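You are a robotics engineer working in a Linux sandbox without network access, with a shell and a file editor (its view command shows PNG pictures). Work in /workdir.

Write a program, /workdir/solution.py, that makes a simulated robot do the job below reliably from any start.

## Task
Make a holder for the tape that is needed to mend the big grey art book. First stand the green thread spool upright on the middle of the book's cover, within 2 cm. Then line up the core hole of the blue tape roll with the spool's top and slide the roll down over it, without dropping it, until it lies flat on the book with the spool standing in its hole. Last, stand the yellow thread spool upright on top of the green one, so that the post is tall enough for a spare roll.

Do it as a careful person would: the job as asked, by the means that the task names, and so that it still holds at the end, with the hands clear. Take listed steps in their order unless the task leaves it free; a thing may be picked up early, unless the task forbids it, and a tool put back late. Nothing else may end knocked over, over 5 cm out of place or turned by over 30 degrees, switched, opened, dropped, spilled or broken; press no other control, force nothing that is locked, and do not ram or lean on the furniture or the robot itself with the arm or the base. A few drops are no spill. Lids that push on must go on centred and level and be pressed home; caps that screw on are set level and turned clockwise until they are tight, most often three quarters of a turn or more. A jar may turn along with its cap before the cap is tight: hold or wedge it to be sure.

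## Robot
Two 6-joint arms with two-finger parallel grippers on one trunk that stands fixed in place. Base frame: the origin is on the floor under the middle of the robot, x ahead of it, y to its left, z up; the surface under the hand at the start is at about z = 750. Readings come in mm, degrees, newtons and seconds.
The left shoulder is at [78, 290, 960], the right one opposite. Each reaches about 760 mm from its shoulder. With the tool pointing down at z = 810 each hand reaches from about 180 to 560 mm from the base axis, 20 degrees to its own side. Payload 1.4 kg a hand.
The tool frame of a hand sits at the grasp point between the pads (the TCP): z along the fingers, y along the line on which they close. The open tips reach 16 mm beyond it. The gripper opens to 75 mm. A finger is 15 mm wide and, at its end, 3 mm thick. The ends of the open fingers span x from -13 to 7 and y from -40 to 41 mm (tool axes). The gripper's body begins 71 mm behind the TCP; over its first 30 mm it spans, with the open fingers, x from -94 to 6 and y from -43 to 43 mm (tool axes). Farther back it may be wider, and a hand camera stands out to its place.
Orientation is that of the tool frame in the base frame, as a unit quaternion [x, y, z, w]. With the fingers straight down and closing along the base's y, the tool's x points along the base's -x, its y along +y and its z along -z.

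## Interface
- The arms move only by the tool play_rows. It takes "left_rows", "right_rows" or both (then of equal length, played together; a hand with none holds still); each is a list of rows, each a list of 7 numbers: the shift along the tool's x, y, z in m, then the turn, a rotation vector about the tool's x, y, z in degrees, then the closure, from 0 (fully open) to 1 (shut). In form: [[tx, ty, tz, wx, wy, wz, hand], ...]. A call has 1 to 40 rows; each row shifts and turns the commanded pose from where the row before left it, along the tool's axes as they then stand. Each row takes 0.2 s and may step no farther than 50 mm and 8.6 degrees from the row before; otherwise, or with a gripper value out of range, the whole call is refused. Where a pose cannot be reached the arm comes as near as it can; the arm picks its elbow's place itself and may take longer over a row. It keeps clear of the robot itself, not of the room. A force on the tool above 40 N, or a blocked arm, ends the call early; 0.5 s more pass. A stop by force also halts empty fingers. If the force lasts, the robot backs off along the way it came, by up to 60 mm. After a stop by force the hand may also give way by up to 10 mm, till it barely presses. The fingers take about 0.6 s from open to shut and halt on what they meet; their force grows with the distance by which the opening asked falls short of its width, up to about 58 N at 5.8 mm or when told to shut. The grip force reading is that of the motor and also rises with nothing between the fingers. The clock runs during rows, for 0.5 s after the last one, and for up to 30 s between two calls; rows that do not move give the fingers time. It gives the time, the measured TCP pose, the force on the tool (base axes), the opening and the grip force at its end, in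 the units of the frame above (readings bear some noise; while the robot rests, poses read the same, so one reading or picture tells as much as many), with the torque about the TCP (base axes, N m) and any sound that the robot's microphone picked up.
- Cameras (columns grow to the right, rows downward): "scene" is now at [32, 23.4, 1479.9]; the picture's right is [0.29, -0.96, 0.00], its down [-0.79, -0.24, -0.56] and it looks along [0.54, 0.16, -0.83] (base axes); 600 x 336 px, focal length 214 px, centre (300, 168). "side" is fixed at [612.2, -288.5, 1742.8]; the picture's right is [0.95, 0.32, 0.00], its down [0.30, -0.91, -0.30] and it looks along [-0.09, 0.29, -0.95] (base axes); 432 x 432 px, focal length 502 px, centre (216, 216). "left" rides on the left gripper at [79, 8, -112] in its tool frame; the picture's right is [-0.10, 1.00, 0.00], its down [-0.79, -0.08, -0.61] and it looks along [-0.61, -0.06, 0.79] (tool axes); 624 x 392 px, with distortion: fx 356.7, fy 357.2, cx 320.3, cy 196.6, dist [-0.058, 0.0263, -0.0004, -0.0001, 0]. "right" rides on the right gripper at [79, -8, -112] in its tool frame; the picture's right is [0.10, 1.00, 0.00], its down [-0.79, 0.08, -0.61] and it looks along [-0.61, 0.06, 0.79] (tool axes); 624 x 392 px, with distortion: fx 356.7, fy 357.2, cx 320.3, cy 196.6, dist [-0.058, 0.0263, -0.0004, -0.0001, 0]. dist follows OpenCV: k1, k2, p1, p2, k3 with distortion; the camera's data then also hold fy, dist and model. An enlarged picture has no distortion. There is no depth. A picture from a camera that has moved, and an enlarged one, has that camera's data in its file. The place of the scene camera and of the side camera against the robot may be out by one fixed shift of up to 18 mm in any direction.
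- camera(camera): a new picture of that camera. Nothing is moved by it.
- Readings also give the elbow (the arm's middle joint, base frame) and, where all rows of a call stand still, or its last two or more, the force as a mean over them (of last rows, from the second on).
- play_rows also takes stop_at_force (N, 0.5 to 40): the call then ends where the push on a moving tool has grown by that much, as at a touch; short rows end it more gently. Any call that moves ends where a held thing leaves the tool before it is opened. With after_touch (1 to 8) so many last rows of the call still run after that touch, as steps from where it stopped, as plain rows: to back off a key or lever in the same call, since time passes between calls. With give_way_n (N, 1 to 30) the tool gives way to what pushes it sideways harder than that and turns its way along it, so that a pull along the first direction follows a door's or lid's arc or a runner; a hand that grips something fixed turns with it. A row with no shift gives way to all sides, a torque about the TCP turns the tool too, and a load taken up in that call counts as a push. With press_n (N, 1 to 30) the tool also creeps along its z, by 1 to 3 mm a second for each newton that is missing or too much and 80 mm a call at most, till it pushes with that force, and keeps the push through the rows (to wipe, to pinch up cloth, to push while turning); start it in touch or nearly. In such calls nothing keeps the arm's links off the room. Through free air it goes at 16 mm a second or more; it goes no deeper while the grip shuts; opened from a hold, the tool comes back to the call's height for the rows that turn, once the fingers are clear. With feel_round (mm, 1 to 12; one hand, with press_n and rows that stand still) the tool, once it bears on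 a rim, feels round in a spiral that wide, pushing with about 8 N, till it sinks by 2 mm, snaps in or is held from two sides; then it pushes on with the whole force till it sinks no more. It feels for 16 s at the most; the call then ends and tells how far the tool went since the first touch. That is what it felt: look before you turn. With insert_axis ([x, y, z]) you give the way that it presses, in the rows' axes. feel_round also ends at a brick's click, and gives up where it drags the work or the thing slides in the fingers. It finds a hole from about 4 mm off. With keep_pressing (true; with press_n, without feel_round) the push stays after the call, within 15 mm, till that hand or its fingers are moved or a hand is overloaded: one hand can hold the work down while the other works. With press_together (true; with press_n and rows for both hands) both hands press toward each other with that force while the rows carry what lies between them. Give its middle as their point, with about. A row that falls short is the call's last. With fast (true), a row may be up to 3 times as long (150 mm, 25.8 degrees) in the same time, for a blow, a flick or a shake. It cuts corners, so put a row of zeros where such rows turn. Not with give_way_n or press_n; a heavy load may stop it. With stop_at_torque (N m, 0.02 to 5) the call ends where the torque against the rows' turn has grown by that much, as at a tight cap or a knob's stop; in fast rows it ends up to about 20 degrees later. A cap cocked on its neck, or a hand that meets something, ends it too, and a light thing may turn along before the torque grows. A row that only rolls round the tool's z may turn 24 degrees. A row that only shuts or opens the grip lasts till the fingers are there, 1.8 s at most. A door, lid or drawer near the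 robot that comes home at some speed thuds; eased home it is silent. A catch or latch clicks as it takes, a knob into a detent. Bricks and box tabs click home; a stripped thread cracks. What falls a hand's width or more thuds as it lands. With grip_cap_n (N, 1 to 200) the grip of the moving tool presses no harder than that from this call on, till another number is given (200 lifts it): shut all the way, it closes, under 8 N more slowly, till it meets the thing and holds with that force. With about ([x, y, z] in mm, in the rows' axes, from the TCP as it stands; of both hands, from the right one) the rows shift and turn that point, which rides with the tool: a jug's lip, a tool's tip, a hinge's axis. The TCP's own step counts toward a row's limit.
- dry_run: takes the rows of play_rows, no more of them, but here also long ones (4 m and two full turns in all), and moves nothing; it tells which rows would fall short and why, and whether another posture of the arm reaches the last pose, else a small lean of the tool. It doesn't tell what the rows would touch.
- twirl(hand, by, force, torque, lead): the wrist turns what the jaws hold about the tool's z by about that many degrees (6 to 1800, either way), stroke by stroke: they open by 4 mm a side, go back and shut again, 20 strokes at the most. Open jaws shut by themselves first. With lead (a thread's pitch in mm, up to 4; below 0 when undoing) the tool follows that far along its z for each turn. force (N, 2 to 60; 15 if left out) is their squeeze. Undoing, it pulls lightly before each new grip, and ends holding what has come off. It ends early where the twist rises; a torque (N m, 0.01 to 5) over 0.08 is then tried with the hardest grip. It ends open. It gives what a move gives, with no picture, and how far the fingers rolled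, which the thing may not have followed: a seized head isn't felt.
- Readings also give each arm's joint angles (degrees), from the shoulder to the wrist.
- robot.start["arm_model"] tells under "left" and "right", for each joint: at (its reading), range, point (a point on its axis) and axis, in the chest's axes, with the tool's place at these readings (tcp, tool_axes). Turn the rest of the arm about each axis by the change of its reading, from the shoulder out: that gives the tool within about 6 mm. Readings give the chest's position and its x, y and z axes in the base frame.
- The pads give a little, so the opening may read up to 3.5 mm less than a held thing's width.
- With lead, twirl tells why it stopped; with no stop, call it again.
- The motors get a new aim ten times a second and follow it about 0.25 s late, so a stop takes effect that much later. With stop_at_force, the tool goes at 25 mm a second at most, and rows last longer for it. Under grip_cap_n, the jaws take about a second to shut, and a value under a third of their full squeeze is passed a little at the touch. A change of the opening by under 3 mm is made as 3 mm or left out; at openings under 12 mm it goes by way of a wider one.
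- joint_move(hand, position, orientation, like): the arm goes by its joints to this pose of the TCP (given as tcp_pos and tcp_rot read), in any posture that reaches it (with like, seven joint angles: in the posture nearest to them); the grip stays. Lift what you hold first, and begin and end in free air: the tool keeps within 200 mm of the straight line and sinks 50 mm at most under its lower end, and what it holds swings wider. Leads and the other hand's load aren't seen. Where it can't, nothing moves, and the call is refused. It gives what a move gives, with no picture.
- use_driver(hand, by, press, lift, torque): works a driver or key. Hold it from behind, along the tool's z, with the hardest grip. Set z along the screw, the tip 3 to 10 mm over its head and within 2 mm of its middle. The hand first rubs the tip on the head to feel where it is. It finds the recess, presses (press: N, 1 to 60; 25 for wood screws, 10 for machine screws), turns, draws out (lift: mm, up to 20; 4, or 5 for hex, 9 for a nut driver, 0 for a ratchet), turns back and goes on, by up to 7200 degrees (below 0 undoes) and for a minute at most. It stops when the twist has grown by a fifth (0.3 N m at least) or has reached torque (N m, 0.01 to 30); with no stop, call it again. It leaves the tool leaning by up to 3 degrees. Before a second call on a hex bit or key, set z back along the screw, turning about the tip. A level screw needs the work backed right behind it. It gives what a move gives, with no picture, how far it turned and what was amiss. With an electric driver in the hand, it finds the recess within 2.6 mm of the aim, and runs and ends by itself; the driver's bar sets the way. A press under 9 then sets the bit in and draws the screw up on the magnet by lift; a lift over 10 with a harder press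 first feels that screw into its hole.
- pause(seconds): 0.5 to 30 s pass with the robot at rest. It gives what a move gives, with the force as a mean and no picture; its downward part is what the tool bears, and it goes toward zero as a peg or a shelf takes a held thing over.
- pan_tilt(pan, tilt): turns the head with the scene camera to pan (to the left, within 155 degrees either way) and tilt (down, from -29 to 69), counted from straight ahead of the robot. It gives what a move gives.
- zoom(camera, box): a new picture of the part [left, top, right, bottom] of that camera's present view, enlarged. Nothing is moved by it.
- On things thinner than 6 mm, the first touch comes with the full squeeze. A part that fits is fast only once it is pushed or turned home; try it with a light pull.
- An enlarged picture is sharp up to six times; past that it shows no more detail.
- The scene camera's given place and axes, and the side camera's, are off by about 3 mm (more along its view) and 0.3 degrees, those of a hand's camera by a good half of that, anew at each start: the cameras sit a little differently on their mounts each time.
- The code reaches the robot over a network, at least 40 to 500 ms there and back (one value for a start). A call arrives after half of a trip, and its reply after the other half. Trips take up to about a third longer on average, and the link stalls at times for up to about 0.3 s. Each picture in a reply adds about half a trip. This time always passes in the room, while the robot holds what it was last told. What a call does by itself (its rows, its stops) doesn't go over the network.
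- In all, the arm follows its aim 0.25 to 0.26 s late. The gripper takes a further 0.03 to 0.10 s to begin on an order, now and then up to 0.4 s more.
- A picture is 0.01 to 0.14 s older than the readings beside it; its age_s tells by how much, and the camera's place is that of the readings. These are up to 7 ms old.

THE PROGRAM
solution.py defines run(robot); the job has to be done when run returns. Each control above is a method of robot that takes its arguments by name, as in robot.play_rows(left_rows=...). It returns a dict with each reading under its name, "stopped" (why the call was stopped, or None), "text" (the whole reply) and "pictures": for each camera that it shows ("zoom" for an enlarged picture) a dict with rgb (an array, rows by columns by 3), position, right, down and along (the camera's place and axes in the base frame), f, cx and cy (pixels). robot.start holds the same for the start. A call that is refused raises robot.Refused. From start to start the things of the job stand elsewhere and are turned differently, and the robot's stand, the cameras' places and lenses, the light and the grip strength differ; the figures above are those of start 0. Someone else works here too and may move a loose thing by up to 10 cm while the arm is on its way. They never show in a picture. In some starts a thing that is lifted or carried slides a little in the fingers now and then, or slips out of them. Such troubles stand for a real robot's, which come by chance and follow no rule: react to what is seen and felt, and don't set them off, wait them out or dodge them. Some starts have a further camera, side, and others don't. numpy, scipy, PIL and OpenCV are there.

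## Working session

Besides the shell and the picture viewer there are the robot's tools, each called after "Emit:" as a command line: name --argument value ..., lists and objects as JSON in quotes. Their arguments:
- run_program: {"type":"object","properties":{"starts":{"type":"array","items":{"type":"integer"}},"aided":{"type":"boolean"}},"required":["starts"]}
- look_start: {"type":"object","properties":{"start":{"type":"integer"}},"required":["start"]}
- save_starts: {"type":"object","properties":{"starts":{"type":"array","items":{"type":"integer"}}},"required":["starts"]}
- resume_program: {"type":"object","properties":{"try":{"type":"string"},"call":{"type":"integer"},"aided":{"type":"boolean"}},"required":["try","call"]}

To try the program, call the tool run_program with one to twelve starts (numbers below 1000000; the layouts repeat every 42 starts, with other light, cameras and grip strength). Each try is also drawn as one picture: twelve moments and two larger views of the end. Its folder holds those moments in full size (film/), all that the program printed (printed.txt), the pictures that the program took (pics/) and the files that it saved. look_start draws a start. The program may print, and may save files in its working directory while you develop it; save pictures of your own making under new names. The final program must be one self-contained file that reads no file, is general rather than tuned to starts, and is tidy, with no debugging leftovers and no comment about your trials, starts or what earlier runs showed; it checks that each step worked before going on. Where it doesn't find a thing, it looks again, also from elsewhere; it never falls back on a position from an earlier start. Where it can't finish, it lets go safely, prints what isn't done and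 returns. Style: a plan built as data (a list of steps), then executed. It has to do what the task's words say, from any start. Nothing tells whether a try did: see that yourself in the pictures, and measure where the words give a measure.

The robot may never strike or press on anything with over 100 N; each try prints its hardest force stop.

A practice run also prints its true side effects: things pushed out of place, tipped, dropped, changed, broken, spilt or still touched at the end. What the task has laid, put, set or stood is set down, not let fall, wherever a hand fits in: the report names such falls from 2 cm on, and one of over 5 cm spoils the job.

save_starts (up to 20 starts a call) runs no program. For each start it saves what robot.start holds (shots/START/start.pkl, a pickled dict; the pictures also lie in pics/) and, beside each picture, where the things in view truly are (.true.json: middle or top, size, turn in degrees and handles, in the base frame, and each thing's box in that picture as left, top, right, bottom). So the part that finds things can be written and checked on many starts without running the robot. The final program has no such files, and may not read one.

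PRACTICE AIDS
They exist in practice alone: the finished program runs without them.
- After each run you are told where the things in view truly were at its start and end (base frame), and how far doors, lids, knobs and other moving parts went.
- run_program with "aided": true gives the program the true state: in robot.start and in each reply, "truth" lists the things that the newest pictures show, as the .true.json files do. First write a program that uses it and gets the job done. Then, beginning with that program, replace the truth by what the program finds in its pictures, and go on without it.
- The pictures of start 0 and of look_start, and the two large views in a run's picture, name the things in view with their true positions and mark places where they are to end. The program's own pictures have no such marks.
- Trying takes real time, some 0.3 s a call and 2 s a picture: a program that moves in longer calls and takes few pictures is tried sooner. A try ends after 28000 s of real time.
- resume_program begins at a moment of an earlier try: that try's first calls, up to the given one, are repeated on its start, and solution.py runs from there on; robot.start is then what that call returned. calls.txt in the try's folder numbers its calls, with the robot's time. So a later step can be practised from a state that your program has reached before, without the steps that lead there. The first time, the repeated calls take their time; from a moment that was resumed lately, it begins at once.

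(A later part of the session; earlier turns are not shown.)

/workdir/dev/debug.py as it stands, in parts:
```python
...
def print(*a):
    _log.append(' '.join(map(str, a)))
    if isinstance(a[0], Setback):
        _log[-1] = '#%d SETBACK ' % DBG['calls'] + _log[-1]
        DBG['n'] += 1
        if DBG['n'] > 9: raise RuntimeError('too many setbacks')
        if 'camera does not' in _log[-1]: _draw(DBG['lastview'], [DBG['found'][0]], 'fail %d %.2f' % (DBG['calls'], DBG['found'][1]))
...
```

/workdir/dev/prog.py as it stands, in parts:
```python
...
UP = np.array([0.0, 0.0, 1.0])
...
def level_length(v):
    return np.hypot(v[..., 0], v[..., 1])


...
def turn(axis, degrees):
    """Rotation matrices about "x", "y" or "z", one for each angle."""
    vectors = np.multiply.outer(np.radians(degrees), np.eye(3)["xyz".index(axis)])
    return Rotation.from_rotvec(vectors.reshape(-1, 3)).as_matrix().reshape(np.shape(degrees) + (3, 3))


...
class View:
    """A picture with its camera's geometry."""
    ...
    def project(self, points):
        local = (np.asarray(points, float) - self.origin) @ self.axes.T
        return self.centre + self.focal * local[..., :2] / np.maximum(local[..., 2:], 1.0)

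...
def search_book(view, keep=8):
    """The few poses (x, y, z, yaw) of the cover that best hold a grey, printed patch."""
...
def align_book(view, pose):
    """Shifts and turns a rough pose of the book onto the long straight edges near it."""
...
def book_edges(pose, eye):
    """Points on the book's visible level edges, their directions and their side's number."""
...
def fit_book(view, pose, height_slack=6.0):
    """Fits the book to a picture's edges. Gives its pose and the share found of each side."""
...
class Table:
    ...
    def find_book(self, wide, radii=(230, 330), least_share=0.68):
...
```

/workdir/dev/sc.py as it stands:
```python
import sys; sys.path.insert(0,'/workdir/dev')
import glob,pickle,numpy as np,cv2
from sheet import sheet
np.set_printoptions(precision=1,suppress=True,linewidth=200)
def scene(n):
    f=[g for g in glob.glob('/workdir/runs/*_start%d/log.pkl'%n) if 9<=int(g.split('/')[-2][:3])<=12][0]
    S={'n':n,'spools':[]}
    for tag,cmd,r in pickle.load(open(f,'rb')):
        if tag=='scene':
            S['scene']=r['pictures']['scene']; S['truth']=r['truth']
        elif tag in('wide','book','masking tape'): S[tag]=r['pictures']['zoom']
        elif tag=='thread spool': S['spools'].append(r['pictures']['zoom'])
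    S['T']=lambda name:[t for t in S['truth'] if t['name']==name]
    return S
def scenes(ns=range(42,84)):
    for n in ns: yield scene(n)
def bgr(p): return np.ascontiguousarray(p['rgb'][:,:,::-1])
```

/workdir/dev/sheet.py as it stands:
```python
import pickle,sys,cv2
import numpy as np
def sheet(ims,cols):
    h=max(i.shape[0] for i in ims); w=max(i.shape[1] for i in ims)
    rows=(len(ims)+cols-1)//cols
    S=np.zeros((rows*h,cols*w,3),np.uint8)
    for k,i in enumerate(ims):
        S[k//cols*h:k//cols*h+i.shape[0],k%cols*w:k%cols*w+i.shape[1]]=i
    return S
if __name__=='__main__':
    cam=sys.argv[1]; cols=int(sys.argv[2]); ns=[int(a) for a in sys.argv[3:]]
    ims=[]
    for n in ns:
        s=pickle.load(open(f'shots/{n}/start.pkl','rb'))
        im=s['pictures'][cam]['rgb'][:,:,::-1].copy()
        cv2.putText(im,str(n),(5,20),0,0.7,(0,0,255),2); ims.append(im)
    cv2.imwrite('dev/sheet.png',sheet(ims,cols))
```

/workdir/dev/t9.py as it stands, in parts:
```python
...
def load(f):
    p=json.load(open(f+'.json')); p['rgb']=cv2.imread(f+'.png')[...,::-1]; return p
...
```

```bash
cd /workdir; grep -E "SURVEY|SETBACK|PUT|refresh|LETGO" runs/026_start209/dbg.txt | cut -c1-200; echo; sed -n '/#9 TAKE/,/#39 TAKE/p' runs/026_start209/dbg.txt | cut -c1-150; echo; grep -E "SURVEY|SETBACK|PUT|refresh|LETGO" runs/026_start206/dbg.txt | cut -c1-200;  sed -n '/#9 TAKE/,/#39 TAKE/p' runs/026_start206/dbg.txt | cut -c1-150
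```

```text
#9 SURVEY book (647.0 135.8 784.4 3.4) green (-125.1 -251.7 -9.1) yellow (-190.2 -357.6 -9.2) tape (4.5 -397.0 -23.8)
  #13 refresh False
#21 PUT green (647.0 135.8 811.4) bias (-11.1 -15.8 14.6) GOAL
  #23 refresh False
#30 LETGO
#39 SURVEY book (645.5 136.3 786.4 3.6) green (-1.8 -10.9 27.0) yellow (-189.9 -357.5 -9.2) tape (4.3 -396.7 -23.9)
  #43 refresh False
#46 SETBACK the hand camera does not find the green spool where it was
#53 SURVEY book (649.5 103.9 783.9 3.2) green (-58.4 -36.8 26.7) yellow (-192.4 -325.8 -9.2) tape (2.4 -365.2 -23.8)
  #57 refresh False
#67 PUT green (649.5 103.9 810.9) bias (-7.7 -8.8 12.7) GOAL
  #69 refresh False
#76 LETGO
#85 SURVEY book (645.6 136.2 786.3 3.5) green (5.1 -34.4 26.7) yellow (-189.9 -357.3 -9.2) tape (4.3 -396.6 -23.9)
  #89 refresh False
#97 PUT green (645.6 136.2 813.3) bias (-6.1 -10.4 10.5) GOAL
  #99 refresh False
#107 LETGO
#116 SURVEY book (645.5 136.4 786.4 3.7) green (3.7 -3.4 26.8) yellow (-189.8 -357.5 -9.2) tape (4.4 -396.8 -24.0)
  #120 refresh False
#128 PUT tape (436.0 -88.0 762.9) bias (1.7 -9.2 -10.3) 
  #132 refresh False
#137 LETGO
#145 SURVEY book (646.7 135.9 784.8 3.4) green (4.0 -2.6 26.8) yellow (-190.1 -357.5 -9.2) tape (-206.5 -221.2 -24.0)
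  #150 refresh False
#158 PUT tape (650.7 133.3 797.3) bias (-11.6 -15.4 11.2) GOAL
  #160 refresh False
#171 LETGO
#180 SURVEY book (645.2 136.3 786.7 3.6) green (3.8 -3.4 26.8) yellow (-189.8 -357.4 -9.2) tape (6.2 3.6 11.9)
  #185 refresh False
#193 PUT yellow (649.1 132.9 867.7) bias (-11.1 -17.2 15.5) GOAL
  #195 refresh False
#211 LETGO
#219 SURVEY book (650.0 104.2 783.4 3.1) green (2.3 29.4 26.9) yellow (4.0 27.6 80.7) tape (4.4 36.3 12.2)
  #222 refresh False
#230 PUT yellow (412.0 -4.0 774.4) bias (-8.4 -9.9 14.0) 
  #233 refresh False
#239 LETGO
#247 SURVEY book (651.3 104.8 781.9 3.1) green (2.2 28.8 27.0) yellow (-234.2 -104.2 -9.0) tape (4.2 36.0 12.5)
  #251 refresh False
#259 PUT tape (448.0 -124.0 758.4) bias (-9.1 -8.6 13.2) 
  #263 refresh False
#268 LETGO
#276 SURVEY book (651.0 104.8 782.1 3.0) green (2.6 27.2 26.9) yellow (-234.1 -104.2 -9.0) tape (-199.7 -222.0 -23.8)
  #280 refresh False
#288 PUT green (651.0 104.8 809.1) bias (-8.1 -6.7 13.9) GOAL
  #290 refresh False
#296 LETGO
#304 SURVEY book (650.7 104.6 782.5 3.1) green (2.0 2.9 26.8) yellow (-234.0 -104.0 -9.0) tape (-199.6 -221.8 -23.9)
  #308 refresh False
#316 PUT tape (652.7 107.5 795.0) bias (-9.6 -14.7 13.2) GOAL
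  #318 refresh False
#329 LETGO
#337 SURVEY book (651.1 104.8 782.0 3.1) green (2.1 2.7 26.9) yellow (-234.1 -104.2 -9.0) tape (6.0 10.3 12.3)
  #341 refresh False
#349 PUT yellow (653.2 107.5 863.0) bias (-11.9 -17.1 13.6) GOAL
  #351 refresh False
#360 LETGO
#368 SURVEY book (650.8 104.7 782.3 3.1) green (2.3 2.7 26.9) yellow (-0.5 3.6 80.7) tape (6.0 10.3 12.3)

#9 TAKE green left cost 0.6 pitch 50 yaw 2 d451 hold (4.1 0.0 -1.7)
   #10 l n2 at (200.3 520.0 999.1) lag (0.2 -0.3 -0.9) d374 F (2.8 -1.3 1.0) w75.1/0 
   #11 l n22 at (463.8 -69.0 934.9) lag (-2.3 -1.0 4.9) d440 F (-10.3 0.9 -2.6) w75.1/0 
   #12 l n4 at (466.5 -70.4 865.2) lag (0.6 -0.2 8.2) d416 F (-5.2 0.2 2.5) w75.1/0 
  book sides (0.9 0.4 0.5 0.4)
  #13 find green s0.00 {'standing_only': True} None
  #13 refresh False
  #14 see green s0.93 moved (4.1 -16.7 10.1) rel (75.7 -12.9 -79.8) lean (1.9 3.2 -0.0)
   #15 l n5 at (495.9 -112.2 830.8) lag (-2.9 2.5 3.4) d423 F (-9.7 0.3 2.0) w75.1/0 
  #16 see green s0.98 moved (-1.5 -2.6 3.0) rel (24.4 -4.0 -42.4) lean (1.9 3.7 -0.0)
   #17 l n4 at (516.8 -135.2 793.5) lag (-0.3 3.8 6.6) d447 F (-9.0 0.3 2.3) w75.1/0 
  #18 see green s1.00 moved (-0.1 -0.1 1.6) rel (-6.7 -1.7 -3.6) lean (1.9 5.0 -0.0)
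   #19 l n2 at (517.3 -137.2 795.0) lag (1.5 2.7 8.1) d447 F (-2.4 0.8 0.8) w31.1/52 
   #20 l n5 at (512.7 -132.8 822.2) lag (-4.9 2.7 -14.7) d451 F (0.1 1.3 -3.2) w31.1/53 
  #21 held green s0.85 rel (-9.8 -0.0 -3.9) tilt (0.3 -0.4) 
#21 PUT green (647.0 135.8 811.4) bias (-11.1 -15.8 14.6) GOAL
   #22 l n12 at (644.5 115.9 878.1) lag (-0.3 -0.7 8.2) d442 F (-7.8 -0.1 0.7) w31.1/53 
  book sides (0.5 0.4 0.8 0.8)
  #23 refresh False
  #24 held green s0.95 rel (-10.0 2.2 -4.0) tilt (-0.3 -0.3) 
   #25 l n3 at (645.4 116.5 849.2) lag (-0.3 1.0 9.2) d435 F (-4.8 -1.4 2.0) w31.1/53 
   #26 l n2 at (645.0 114.7 837.4) lag (-0.0 0.9 8.4) d433 F (-1.8 -0.3 2.4) w31.1/54 
  touch, expected at 830.0
   #27 l n1 at (645.0 113.7 834.1) lag (0.3 -0.1 8.1) d433 F (-4.0 0.5 2.8) w31.1/53 
   #28 l n1 at (645.2 114.0 831.6) lag (0.4 0.3 8.6) d432 F (4.0 0.1 -0.2) w31.1/53 
   #29 l n1 at (645.6 114.5 829.1) lag (0.6 0.9 9.1) d432 F (3.9 0.4 1.1) w31.1/53 
   #30 l n1 at (646.6 114.1 828.6) lag (1.7 0.8 11.6) d432 F (-2.2 0.7 2.1) w31.1/53 
#30 LETGO
   #31 l n2 at (646.5 113.1 828.3) lag (1.9 -0.2 11.3) d432 F (-1.9 0.6 1.9) w66.2/0 
   #32 l n6 at (642.3 115.0 888.2) lag (-2.7 0.3 -13.8) d447 F (-0.7 -0.7 -3.5) w66.2/0 
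   #33 l n20 at (200.0 517.8 998.8) lag (-1.9 -1.2 -1.2) d360 F (-4.5 -1.6 -4.0) w66.2/0 
#39 SURVEY book (645.5 136.3 786.4 3.6) green (-1.8 -10.9 27.0) yellow (-189.9 -357.5 -9.2) tape (4.3 -396.7 -23.9)
#39 TAKE green left cost 0.1 pitch 46 yaw -3 d433 hold (4.2 0.0 -1.4)

#9 SURVEY book (509.0 286.5 783.9 88.8) green (-44.4 -362.1 -9.0) yellow (35.1 -433.1 -8.9) tape (139.8 -340.2 -24.0)
  #13 refresh False
#21 PUT green (509.0 286.5 810.9) bias (0.4 -12.4 16.0) GOAL
  #23 refresh False
#31 LETGO
#39 SURVEY book (509.0 286.5 783.9 88.8) green (-4.3 -14.9 26.9) yellow (35.1 -433.1 -8.9) tape (139.9 -340.2 -24.1)
  #43 refresh False
#51 PUT green (509.0 286.5 810.9) bias (8.4 1.5 12.5) GOAL
  #53 refresh False
#59 LETGO
#67 SURVEY book (509.0 286.5 784.0 88.8) green (1.6 -0.3 26.8) yellow (35.0 -433.1 -8.9) tape (139.8 -340.3 -24.1)
  #71 refresh False
#79 PUT tape (400.0 -4.0 760.5) bias (4.9 19.4 18.5) 
  #81 refresh False
#86 LETGO
#94 SURVEY book (508.9 286.5 784.1 88.8) green (1.6 -0.2 26.8) yellow (35.1 -433.0 -8.9) tape (-103.0 -289.2 -24.2)
  #98 refresh False
#106 PUT tape (510.5 286.2 796.6) bias (1.3 -8.3 13.8) GOAL
  #108 refresh False
#119 LETGO
#127 SURVEY book (509.0 286.5 783.9 88.8) green (1.5 -0.2 26.9) yellow (35.1 -433.1 -8.9) tape (5.2 8.4 12.0)
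  #133 refresh False
#141 PUT yellow (510.6 286.3 864.9) bias (-2.2 -11.7 21.3) GOAL
  #143 refresh False
#152 LETGO
#160 SURVEY book (509.0 286.5 783.9 88.8) green (1.4 -0.3 27.0) yellow (1.7 0.1 81.0) tape (5.2 8.3 12.0)
#9 TAKE green left cost 0.0 pitch 41 yaw 3 d411 hold (4.3 0.0 -1.1)
   #10 l n2 at (198.1 519.2 998.9) lag (-1.7 1.2 -1.1) d374 F (3.1 -1.0 1.4) w75.0/0 
   #11 l n21 at (414.6 -36.5 933.9) lag (-1.1 -1.9 3.9) d422 F (-8.2 0.8 -2.3) w75.0/0 
   #12 l n4 at (416.9 -37.1 874.0) lag (1.0 -0.7 7.2) d397 F (-0.5 -1.0 2.3) w75.0/0 
  book sides (0.3 0.6 0.5 0.7)
  #13 find green s0.00 {'standing_only': True} None
  #13 find tape s0.00 {'standing_only': True} None
  #13 refresh False
  #14 see green s0.95 moved (9.2 -6.2 11.7) rel (70.3 -1.4 -87.4) lean (-1.3 4.2 0.0)
   #15 l n5 at (451.6 -72.7 839.9) lag (-0.8 -0.3 7.0) d389 F (-3.2 0.4 1.3) w75.0/0 
  #16 see green s1.00 moved (-1.0 -2.3 3.6) rel (19.7 -1.5 -49.7) lean (-1.3 4.1 -0.0)
   #17 l n4 at (466.8 -88.8 788.0) lag (-2.3 -0.2 2.8) d407 F (-4.3 0.7 2.7) w75.0/0 
  #18 see green s1.00 moved (0.7 -0.4 0.7) rel (-1.8 -0.7 2.9) lean (-1.3 5.5 0.0)
   #19 l n2 at (467.7 -89.7 789.2) lag (-1.0 -0.2 4.0) d407 F (-4.6 0.9 1.5) w31.9/53 
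   #20 l n5 at (466.5 -88.1 821.8) lag (-3.0 0.1 -13.4) d413 F (-1.9 0.5 -3.7) w31.9/54 
  #21 held green s0.97 rel (-3.9 -1.3 2.2) tilt (1.3 0.1) 
#21 PUT green (509.0 286.5 810.9) bias (0.4 -12.4 16.0) GOAL
   #22 l n14 at (512.1 274.3 859.9) lag (-1.2 -1.1 -4.9) d313 F (5.6 -1.1 -3.0) w31.9/54 
  book sides (0.6 0.9 1.0 0.8)
  #23 refresh False
  #24 held green s0.85 rel (-5.0 -2.5 2.2) tilt (-0.0 0.0) 
   #25 l n3 at (516.2 275.9 846.2) lag (0.5 -1.4 3.5) d312 F (0.3 -1.3 2.6) w31.9/54 
   #26 l n2 at (514.9 276.3 831.7) lag (0.8 -1.4 3.5) d307 F (0.6 -0.7 3.4) w31.9/54 
  touch, expected at 824.7
   #27 l n1 at (514.7 276.3 828.6) lag (0.6 -1.4 3.4) d306 F (0.3 -0.4 1.5) w31.9/54 
   #28 l n1 at (514.0 276.6 826.7) lag (-0.1 -1.2 4.5) d306 F (0.4 -0.4 1.6) w31.9/54 
   #29 l n1 at (514.3 276.8 822.7) lag (0.2 -0.9 3.5) d305 F (0.3 -0.4 2.3) w31.9/54 
   #30 l n1 at (515.3 276.5 821.2) lag (1.2 -1.2 5.0) d304 F (-0.4 0.2 2.8) w31.9/54 
   #31 l n1 at (516.5 276.7 821.0) lag (2.4 -0.9 7.8) d304 F (-1.3 -0.9 3.6) w31.9/54 
#31 LETGO
   #32 l n2 at (515.5 276.6 817.4) lag (1.4 -1.1 4.2) d304 F (-1.1 -0.4 1.2) w65.9/0 
   #33 l n6 at (512.6 276.1 891.2) lag (-1.5 -1.7 -7.0) d330 F (0.8 0.4 -2.6) w65.9/0 
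   #34 l n15 at (200.3 519.8 998.3) lag (-0.0 -0.4 -1.7) d358 F (1.0 -0.4 0.5) w65.9/0 
#39 SURVEY book (509.0 286.5 783.9 88.8) green (-4.3 -14.9 26.9) yellow (35.1 -433.1 -8.9) tape (139.9 -340.2 -24.1)
#39 TAKE green left cost 0.0 pitch 42 yaw 4 d294 hold (4.3 0.0 -1.1)
```

```bash
cd /workdir; ls runs/026_start209/pics | head -30; sed -n 1,12p runs/026_start209/calls.txt; ls dev
```

```text
000_left.json
000_left.png
000_right.json
000_right.png
000_scene.json
000_scene.png
000_side.json
000_side.png
006_scene.json
006_scene.png
007_zoom.json
007_zoom.png
008_zoom.json
008_zoom.png
009_zoom.json
009_zoom.png
010_zoom.json
010_zoom.png
011_zoom.json
011_zoom.png
016_zoom.json
016_zoom.png
017_left.json
017_left.png
019_left.json
019_left.png
022_left.json
022_left.png
025_left.json
025_left.png
1 5.4 s play_rows
2 9.5 s play_rows
3 10.9 s pan_tilt
4 11.1 s camera
5 11.3 s zoom
6 12.1 s zoom
7 12.7 s zoom
8 13.0 s zoom
9 13.4 s zoom
10 14.7 s play_rows
11 19.8 s play_rows
12 21.3 s play_rows
a.py
base.py
brief.sh
build.sh
crop.py
cs.py
debug.py
ed.py
exp1.py
exp2.py
exp3.py
exp4.py
exp5.py
jl.py
lay.py
list.py
o1.txt
o2.txt
p.sh
pic.py
prog.py
reach.py
s1.png
sc.py
sheet.png
sheet.py
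show.py
src_bak_0230
t1.py
t10.py
t11.py
t12.py
t2.py
t3.py
t4.py
t5.py
t6.py
t7.py
t8.py
t9.py
td.py
vis.py
vis2.py
x_probe.py
x_trunk.py
yaw.py
```

```bash
cd /workdir; cat dev/base.py; ls shots | tr '\n' ' '; python3 -c "
import cv2,numpy as np
a=cv2.imread('runs/026_start209/pics/007_zoom.png');b=cv2.imread('runs/026_start209/pics/008_zoom.png');print(a.shape,b.shape)
cv2.imwrite('dev/sheet.png',np.vstack([a,b]))"
```

```text
import numpy as np, pickle, time
from scipy.spatial.transform import Rotation as Rot
def rz(a): return Rot.from_euler('z',a,degrees=True).as_matrix()
def ry(a): return Rot.from_euler('y',a,degrees=True).as_matrix()
def rx(a): return Rot.from_euler('x',a,degrees=True).as_matrix()
DOWN=np.diag([-1.,1,-1])
def ori(head,pitch,roll=0):
    return rz(head)@ry(-pitch)@DOWN@rz(roll)
J1={'left':np.array([60,300,960.]),'right':np.array([60,-300,960.])}
def ik(hand,p,R):
    W=p-166.6*R[:,2]-44*R[:,0]-J1[hand]
    a=np.degrees(np.arctan2(W[1],W[0]))
    Ra=rz(-a)@R; z=Ra[:,2]
    t5=np.arctan2(z[0],-z[2]); t6=np.arcsin(z[1])
    r=np.hypot(W[0],W[1])-20-73.8*np.sin(t5); h=W[2]+73.8*np.cos(t5)
    d=np.hypot(r,h)
    L=(ry(-np.degrees(t5))@rx(np.degrees(t6))@DOWN).T@Ra
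    q7=np.degrees(np.arctan2(L[1,0],L[0,0]))
    c=np.clip((d*d-264**2-252.2**2)/(2*264*252.2),-1,1); e=np.arccos(c)
    q2=np.degrees(np.arctan2(r,h)-np.arctan2(252.2*np.sin(e),264+252.2*np.cos(e)))
    q4=np.degrees(e)+13.77
    return np.array([a,q2,q4,180-np.degrees(t5)-q2-q4,np.degrees(t6),q7]),d
class Dev:
    def __init__(s,robot):
        s.r=robot; s.last=robot.start; s.log=[]
        s.cmd={h:s.pose(h) for h in ('left','right')}; s.grip={'left':0.,'right':0.}
    def pose(s,h):
        return np.array(s.last[h+'_tcp_pos']),Rot.from_quat(s.last[h+'_tcp_rot']).as_matrix()
    def rows(s,h,p,R,step=35,turn=7,n=None):
        p0,R0=s.cmd[h]; p=np.array(p,float)
        w=Rot.from_matrix(R0.T@R).as_rotvec(degrees=True)
        n=n or int(max(1,np.ceil(np.linalg.norm(p-p0)/step),np.ceil(np.linalg.norm(w)/turn)))
        out=[]
        for i in range(n):
            Ri=R0@Rot.from_rotvec(w*i/n,degrees=True).as_matrix()
            out.append([*map(float,Ri.T@(p-p0)/n/1000),*map(float,w/n),s.grip[h]])
        s.cmd[h]=(p,R)
        return out
    def note(s,tag,res):
        if 'left_tcp_pos' in res: s.last=res
        s.log.append((tag,{h:s.cmd[h] for h in s.cmd},res)); return res
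    def go(s,h,p,R,tag='',step=35,hold=0,**kw):
        rows=s.rows(h,p,R,step)+[[0,0,0,0,0,0,s.grip[h]]]*hold
        while rows:
            res=s.note(tag,s.r.play_rows(**{h+'_rows':rows[:40]},**kw)); rows=rows[40:]
        s.show(h,tag); return res
    def show(s,h,tag=''):
        p,R=s.pose(h); pc,Rc=s.cmd[h]
        print(tag,h,'cmd',pc.round(1),'err',(p-pc).round(1),'rot',Rot.from_matrix(R@Rc.T).as_rotvec(degrees=True).round(1),'F',s.last[h+'_force'],'w',s.last[h+'_grip_width'],s.last[h+'_finger_force'],'stop',s.last['stopped'])
    def save(s,name='log.pkl'):
        pickle.dump(s.log,open(name,'wb'))
def proj(c,P):
    d=np.asarray(P,float)-c['position']
    x,y,z=d@c['right'],d@c['down'],d@c['along']; x=x/z;y=y/z
    if 'dist' in c:
        k1,k2,p1,p2,k3=c['dist']; r=x*x+y*y; g=1+k1*r+k2*r*r+k3*r**3
        x,y=x*g+2*p1*x*y+p2*(r+2*x*x),y*g+p1*(r+2*y*y)+2*p2*x*y
    return np.stack([c['cx']+c['f']*x,c['cy']+c.get('fy',c['f'])*y],-1)
def cyl_path(h,p0,R0,p1,R1,step=30,turn=6):
    def pol(p,R):
        d=p-J1[h]; a=np.degrees(np.arctan2(d[1],d[0])); return np.array([a,np.hypot(d[0],d[1]),d[2]]),rz(-a)@R
    c0,L0=pol(p0,R0); c1,L1=pol(p1,R1)
    w=Rot.from_matrix(L0.T@L1).as_rotvec(degrees=True)
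    dist=np.linalg.norm([np.radians(c1[0]-c0[0])*max(c0[1],c1[1]),*(c1-c0)[1:]])
    n=int(max(1,np.ceil(dist/step),np.ceil((np.linalg.norm(w)+abs(c1[0]-c0[0]))/turn)))
    out=[]
    for t in np.arange(1,n+1)/n:
        c=c0+t*(c1-c0); out.append((J1[h]+rz(c[0])@[c[1],0,c[2]],rz(c[0])@L0@Rot.from_rotvec(w*t,degrees=True).as_matrix()))
    return out
def swing(d,h,p,R,tag='',hold=1,step=30,quiet=False,**kw):
    rows=[]
    for pi,Ri in cyl_path(h,*d.cmd[h],np.array(p,float),R,step): rows+=d.rows(h,pi,Ri,n=1)
    rows+=[[0,0,0,0,0,0,d.grip[h]]]*hold
    while rows:
        res=d.note(tag,d.r.play_rows(**{h+'_rows':rows[:40]},**kw)); rows=rows[40:]
        for k in res:
            if 'reach' in k or 'short' in k: print('!!',k,res[k])
    if not quiet: d.show(h,tag)
def settle(d,h,p,R,n=4,tol=1.0):
    errs=[]
    for k in range(n):
        pm,Rm=d.pose(h); e=p-pm; errs.append(e.round(1).tolist())
        if np.linalg.norm(e)<tol: break
        pc,Rc=d.cmd[h]
        swing(d,h,pc+e,R,'settle',quiet=True)
    print('   settle',errs,(p-d.pose(h)[0]).round(1))
def pose_at(h,c,back,z,pmin=10,yaw=0):
    v=np.array(c,float)-J1[h]; a=np.degrees(np.arctan2(v[1],v[0])); r=np.hypot(v[0],v[1])-back
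    while True:
        p=J1[h]+rz(a)@[r,0,z-960]
        for pt in range(pmin,53,2):
            if ik(h,p,ori(a+yaw,pt))[1]<503: return p,ori(a+yaw,pt)
        r-=10
def fk(h,q):
    a,q2,q4,q5,t6,q7=q
    t5=180-q2-q4-q5; s=np.radians([q2,q2+q4-13.77,t5])
    r=20+264*np.sin(s[0])+252.2*np.sin(s[1])+73.8*np.sin(s[2]); z=264*np.cos(s[0])+252.2*np.cos(s[1])-73.8*np.cos(s[2])
    R=rz(a)@ry(-t5)@rx(t6)@DOWN@rz(q7)
    return J1[h]+rz(a)@[r,0,z]+166.6*R[:,2]+44*R[:,0],R
def jac(h,q):
    p,R=fk(h,q); J=[]
    for j in range(6):
        dq=np.zeros(6); dq[j]=1e-3; p1,R1=fk(h,q+dq)
        J.append(np.r_[(p1-p)/1000,Rot.from_matrix(R1@R.T).as_rotvec()]/np.radians(1e-3))
    return np.array(J)
0 1 10 11 12 13 14 15 16 17 18 19 2 20 21 22 23 24 25 26 27 28 29 3 30 31 32 33 34 35 36 37 38 39 4 40 41 42 43 44 45 5 6 7 8 84 85 9 (336, 600, 3) (336, 600, 3)
```

View /workdir/dev/sheet.png

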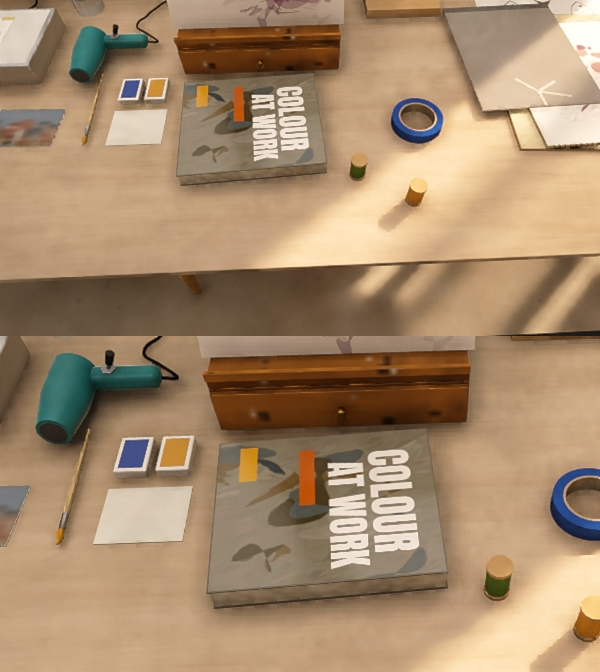

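```bash
cd /workdir; ls runs/026_start209 | grep -v -E "jpg|pkl"; cat runs/026_start209/pics/008_zoom.json; sed -n 1,30p dev/t12.py; nproc; ls runs | wc -l
```

```text
calls.txt
dbg.txt
film
film.png
pics
printed.txt
solution.py
{"position": [34.8, -3.9, 1479.2], "right": [-0.0479, -0.9989, 0.0], "down": [-0.8299, 0.0398, -0.5565], "along": [0.5559, -0.0267, -0.8308], "f": 681.4, "cx": 428.0, "cy": 255.7, "age_s": 0.097}from sc import *
from prog import *
import time
for S in scenes():
    v=View(S['wide']); vb=View(S['book']); t0=time.time()
    class T(Table):
        def zoom(s,p,r): return vb
    tb=T(None); tb.book=tb.find_book(v); t1=time.time()-t0
    B=S['T']('art book')[0]; G=search_book(v); bm=np.array(B['centre'])
    rank=[k for k,g in enumerate(G) if level_length(g[:3]-bm)<60]
    if tb.book is None: print(S['n'],'NO BOOK'); continue
    F=sorted([(fit_book(v,align_book(v,g))[1].mean()+.5*g[4],k in rank) for k,g in enumerate(G)],reverse=True)
    P=tb.surface(np.pad(MAP.reshape(-1,2),((0,0),(0,1)))); line=''
    tr=[np.array(t['centre'])-bm for t in S['T']('thread spool')+S['T']('masking tape')]
    for n in HEIGHT:
        g=search_thing(v,n,P+UP*HEIGHT[n]/2,[UP],1)[0]; t,s=find_thing(v,n,P+UP*HEIGHT[n]/2,[UP],1,1)
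        line+=' %s %.0f/%.1f s%.2f'%(n[0],min(level_length(g.centre-tb.book[:3]-k) for k in tr),min(level_length(t.centre-tb.book[:3]-k) for k in tr),s)
    print(S['n'],'rank',rank[:1],len(G),'true %.2f false %.2f'%(max(f for f,t in F if t),max([f for f,t in F if not t]+[0])),'%.0f'%level_length(tb.book[:3]-bm),line,'%.1fs'%t1)
2
113
```

```bash
cd /workdir; cat dev/sc.py; cat > dev/bk.py <<'EOF'
# collects (wide, book zoom) pairs from all runs
import glob, json, os, re, pickle, sys
import numpy as np, cv2
def pic(path):
    j=json.load(open(path)); j['rgb']=cv2.imread(path[:-4]+'png')[...,::-1].copy(); return j
def truth(n):
    for k in (n%42, n%42+42, n%42+84):
        f='/workdir/shots/%d/pics/000_scene.true.json'%k
        if os.path.exists(f): return json.load(open(f))
def cases():
    for d in sorted(glob.glob('/workdir/runs/*')):
        if not os.path.exists(d+'/dbg.txt'): continue
        n=int(d.split('start')[1])
        files=sorted(glob.glob(d+'/pics/*_zoom.json'))
        fs=[json.load(open(f))['f'] for f in files]
        for k in range(len(files)-1):
            if fs[k]<460 and 480<fs[k+1]<950 and int(os.path.basename(files[k+1])[:3])==int(os.path.basename(files[k])[:3])+1:
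                yield d,n,files[k],files[k+1]
if __name__=='__main__':
    C=list(cases()); print(len(C), len({c[1] for c in C}))
    print(truth(41))
    import collections
    for f in sorted(glob.glob('/workdir/runs/026_start209/pics/*_zoom.json'))[:14]: print(json.load(open(f))['f'])
EOF
cd dev; python3 bk.py | cut -c1-1200
```

```text
import sys; sys.path.insert(0,'/workdir/dev')
import glob,pickle,numpy as np,cv2
from sheet import sheet
np.set_printoptions(precision=1,suppress=True,linewidth=200)
def scene(n):
    f=[g for g in glob.glob('/workdir/runs/*_start%d/log.pkl'%n) if 9<=int(g.split('/')[-2][:3])<=12][0]
    S={'n':n,'spools':[]}
    for tag,cmd,r in pickle.load(open(f,'rb')):
        if tag=='scene':
            S['scene']=r['pictures']['scene']; S['truth']=r['truth']
        elif tag in('wide','book','masking tape'): S[tag]=r['pictures']['zoom']
        elif tag=='thread spool': S['spools'].append(r['pictures']['zoom'])
    S['T']=lambda name:[t for t in S['truth'] if t['name']==name]
    return S
def scenes(ns=range(42,84)):
    for n in ns: yield scene(n)
def bgr(p): return np.ascontiguousarray(p['rgb'][:,:,::-1])
375 42
{'time_s': 0.0, 'things': [{'name': 'thread spool', 'centre': [516.0, -123.0, 777.0], 'size': [34.0, 34.0, 54.0], 'yaw': 148.0, 'tilt': 0, 'foot_top_z': [750.0, 804.0], 'box': [270, 202, 278, 216]}, {'name': 'art book', 'centre': [643.0, 97.0, 768.0], 'size': [260.0, 300.0, 36.0], 'yaw': -177.0, 'tilt': 0, 'foot_top_z': [750.0, 786.0], 'box': [173, 167, 260, 247]}, {'name': 'masking tape', 'centre': [646.0, -268.0, 762.0], 'size': [112.0, 112.0, 25.0], 'yaw': -38.0, 'tilt': 0, 'foot_top_z': [750.0, 775.0]}, {'name': 'thread spool', 'centre': [451.0, -229.0, 777.0], 'size': [34.0, 34.0, 54.0], 'yaw': 118.0, 'tilt': 0, 'foot_top_z': [750.0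, 804.0]}]}
425.7
681.4
1451.7
1451.7
1451.7
425.7
425.7
425.7
681.9
475.1
1451.7
1451.7
1451.7
425.7
```

```bash
cd /workdir/dev; cat > bk2.py <<'EOF'
from bk import *
from prog import *
from multiprocessing import Pool
np.set_printoptions(precision=2,suppress=True,linewidth=200)
def one(c):
    d,n,fw,fb=c
    v=View(pic(fw)); vb=View(pic(fb))
    class T(Table):
        def zoom(s,p,r): return vb
    b=T(None).find_book(v,(230,))
    B=[t for t in truth(n)['things'] if t['name']=='art book'][0]
    return None if b is None else np.append(b[:3]-B['centre']-18*UP,(b[3]-B['yaw']+90)%180-90)
if __name__=='__main__':
    C=list(cases())
    with Pool(2) as p: R=p.map(one,C)
    import itertools
    for d,g in itertools.groupby(zip(C,R),key=lambda x:x[0][0]):
        g=list(g); rs=np.array([r for c,r in g if r is not None]); med=np.median(rs,0) if len(rs) else np.zeros(4)
        bad=[(os.path.basename(c[3])[:3],None if r is None else (r-med).round(0).tolist()) for c,r in g if r is None or level_length(r-med)>5]
        if bad or level_length(med)>19 or abs(med[3])>3: print(os.path.basename(d),len(g),med.round(1),bad)
EOF
time OMP_NUM_THREADS=1 python3 bk2.py
```

```text
016_start37 8 [0. 0. 0. 0.] [('008', None), ('013', None), ('018', None), ('023', None), ('033', None), ('038', None), ('043', None), ('048', None)]
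023_start148 9 [10.6  3.5  2.9 -0.3] [('091', None), ('112', None)]
024_start129 9 [11.2 -2.3  7.3  0.1] [('125', None)]
024_start148 6 [11.2  4.3  1.9 -0.3] [('152', None)]
025_start173 8 [12.4 -7.4  5.5 -0.1] [('016', None)]
025_start183 8 [-2.3  8.4 -1.1  0.4] [('017', None)]
026_start199 8 [0. 0. 0. 0.] [('007', None), ('022', None), ('058', None), ('083', None), ('119', None), ('157', None), ('190', None), ('229', None)]
026_start201 6 [ 3.5 -9.8  4.4  0.4] [('114', None)]
026_start206 7 [-7.  -5.5 -2.1 -0.2] [('154', None)]
026_start209 13 [ 7.7  7.8 -3.5  0.1] [('008', [-4.0, 31.0, 2.0, 0.0]), ('042', None), ('095', None), ('131', None), ('166', [-4.0, 31.0, 2.0, 0.0]), ('203', None)]
real	2m27.872s
user	4m48.133s
sys	0m2.076s
```

```bash
cd /workdir; grep -E "SURVEY" runs/026_start199/dbg.txt | cut -c1-100; for k in 006 007 008 009; do cat runs/026_start199/pics/${k}_*.json; echo; done; python3 -c "
import cv2,numpy as np
L=[cv2.imread('runs/026_start199/pics/%s_zoom.png'%k) for k in ('007','008','009','010')]
cv2.imwrite('dev/sheet.png',np.vstack([np.hstack(L[:2]),np.hstack(L[2:])]))"
```

```text
#10 SURVEY book (602.0 171.7 789.1 99.6) green (-52.9 -252.5 -9.0) yellow (55.1 -381.0 -9.1) tape (1
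#23 SURVEY book (602.7 172.4 787.9 99.6) green (-6.9 -222.0 -9.1) yellow (55.5 -382.1 -9.1) tape (16
#54 SURVEY book (602.4 171.9 788.5 99.6) green (0.6 -3.1 26.8) yellow (55.2 -381.5 -9.1) tape (165.7
#74 SURVEY book (602.3 172.0 788.6 99.6) green (0.7 -3.2 26.8) yellow (55.3 -381.6 -9.1) tape (51.0 
#104 SURVEY book (602.3 171.6 788.8 99.6) green (0.4 -2.9 26.8) yellow (55.1 -381.1 -9.1) tape (-105
#138 SURVEY book (602.5 172.2 788.3 99.6) green (0.7 -3.4 26.9) yellow (55.3 -381.9 -9.1) tape (2.8 
#167 SURVEY book (602.0 171.4 789.3 99.6) green (0.3 -2.8 26.9) yellow (-142.2 -225.3 -9.0) tape (2.
#203 SURVEY book (602.5 172.3 788.1 99.6) green (1.1 -3.5 26.9) yellow (-1.6 -3.2 80.7) tape (2.9 5.
{"position": [34.1, -2.6, 1478.5], "right": [-0.0322, -0.9995, 0.0], "down": [-0.8356, 0.0269, -0.5486], "along": [0.5484, -0.0176, -0.8361], "f": 425.6, "cx": 309.9, "cy": 180.0, "age_s": 0.04}
{"position": [34.1, -2.6, 1478.5], "right": [-0.0322, -0.9995, 0.0], "down": [-0.8356, 0.0269, -0.5486], "along": [0.5484, -0.0176, -0.8361], "f": 665.6, "cx": 446.5, "cy": 238.5, "age_s": 0.038}
{"position": [34.1, -2.6, 1478.5], "right": [-0.0322, -0.9995, 0.0], "down": [-0.8356, 0.0269, -0.5486], "along": [0.5484, -0.0176, -0.8361], "f": 463.8, "cx": 402.0, "cy": 217.1, "age_s": 0.033}
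{"position": [34.1, -2.6, 1478.5], "right": [-0.0322, -0.9995, 0.0], "down": [-0.8356, 0.0269, -0.5486], "along": [0.5484, -0.0176, -0.8361], "f": 1376.5, "cx": 199.8, "cy": 247.8, "age_s": 0.052}
```

View /workdir/dev/sheet.png

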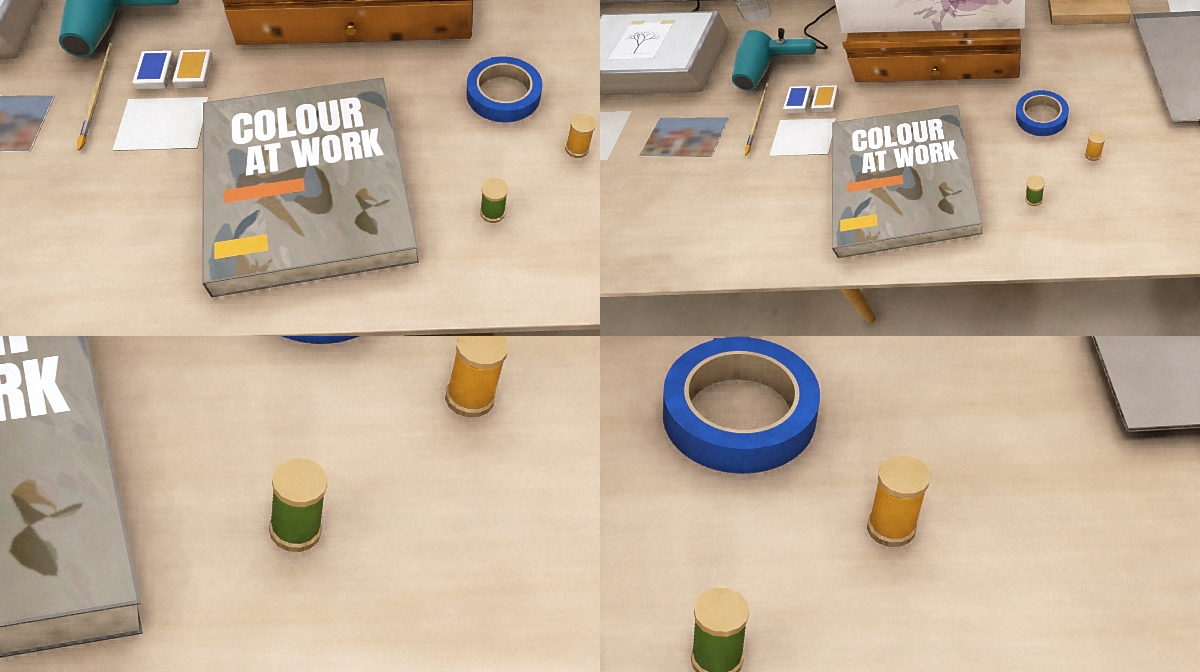

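```bash
cd /workdir/dev; cat > bk3.py <<'EOF'
from bk import *
from prog import *
np.set_printoptions(precision=2,suppress=True,linewidth=200)
ims=[]
for a in sys.argv[1:]:
    d,k=a.split(':'); d='/workdir/runs/'+d+'/pics/'
    v=View(pic(d+'%03d_zoom.json'%(int(k)-1))); vb=View(pic(d+'%03d_zoom.json'%int(k)))
    G=search_book(v); im=cv2.resize(vb.rgb[...,::-1].astype(np.uint8),None,fx=2,fy=2,interpolation=cv2.INTER_CUBIC); print(a)
    F=[]
    for g in G:
        al=align_book(vb,g); p,s=fit_book(vb,al); print('  ',g,al,p,s); F.append((s.mean()+.5*g[4],p))
    p=max(F,key=lambda f:f[0])[1]
    for x,y in vb.project(p[:3]+book_edges(p,vb.origin)[0]@turn('z',p[3]).T): cv2.circle(im,(int((x*2+.5)*4),int((y*2+.5)*4)),5,(0,0,255),-1,shift=2)
    ims.append(im)
cv2.imwrite('sheet.png',np.vstack(ims))
EOF
python3 bk3.py 026_start199:7 026_start209:8
```

```text
026_start199:7
   [604.   172.   786.   100.     0.48] [604.99 172.16 786.    99.  ] [602.55 172.18 787.31  99.4 ] [0.94 0.97 0.72 0.  ]
   [628.   188.   786.     5.     0.43] [587.62 155.84 786.     7.  ] [587.62 150.11 784.31   9.43] [0.17 0.94 0.89 0.11]
   [708.   160.   786.    55.     0.34] [761.63 174.68 786.    53.  ] [761.84 175.31 785.24  51.67] [0.22 0.36 0.22 0.33]
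   [732.   184.   786.     5.     0.34] [718.92 172.82 786.     5.  ] [719.97 172.66 785.69   5.21] [0.44 0.5  0.28 0.22]
   [708.   196.   786.   120.     0.34] [706.9  142.19 786.   124.  ] [709.41 139.79 783.76 122.3 ] [0.42 0.19 0.22 0.33]
   [612.   276.   786.    65.     0.24] [576.13 306.08 786.    70.  ] [571.79 310.2  786.49  67.92] [0.06 0.   0.33 0.56]
   [640.    80.   786.   150.     0.24] [640.98  25.6  786.   145.  ] [643.12  24.52 787.26 145.93] [0.25 0.11 0.39 0.33]
   [620.   292.   786.     5.     0.21] [619.31 295.94 786.    10.  ] [615.65 295.99 788.91  12.19] [0.17 0.06 0.28 0.5 ]
026_start209:8
   [644.  104.  786.    5.    0.4] [646.32 136.17 786.     3.  ] [647.01 135.84 784.41   3.35] [0.89 0.33 0.89 0.61]
   [648.   100.   786.   105.     0.36] [645.02 118.79 786.    96.  ] [636.46 116.95 794.88  93.38] [0.67 0.83 0.72 0.33]
   [608.    52.   786.    55.     0.31] [641.64  21.92 786.    61.  ] [644.76  20.94 782.92  60.93] [0.33 0.33 0.17 0.39]
   [620.     0.   786.   170.     0.25] [656.64 -45.98 786.   177.  ] [656.68 -48.13 783.58 181.65] [0.39 0.22 0.72 0.44]
   [656.   156.   786.    55.     0.23] [668.88 195.74 786.    61.  ] [667.33 191.67 788.61  61.46] [0.17 0.22 0.39 0.17]
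   [656.    -8.   786.   105.     0.23] [655.   -27.21 786.    96.  ] [653.51 -29.61 782.25  93.44] [0.61 0.56 0.   0.33]
   [544.   64.  786.  115.    0.2] [530.54 106.85 786.   119.  ] [530.76 106.64 785.46 120.69] [0.11 0.11 0.22 0.56]
   [748.   108.   786.   175.     0.19] [747.88 140.02 786.   182.  ] [749.71 139.68 785.16 181.69] [0.42 0.33 0.72 0.67]
```

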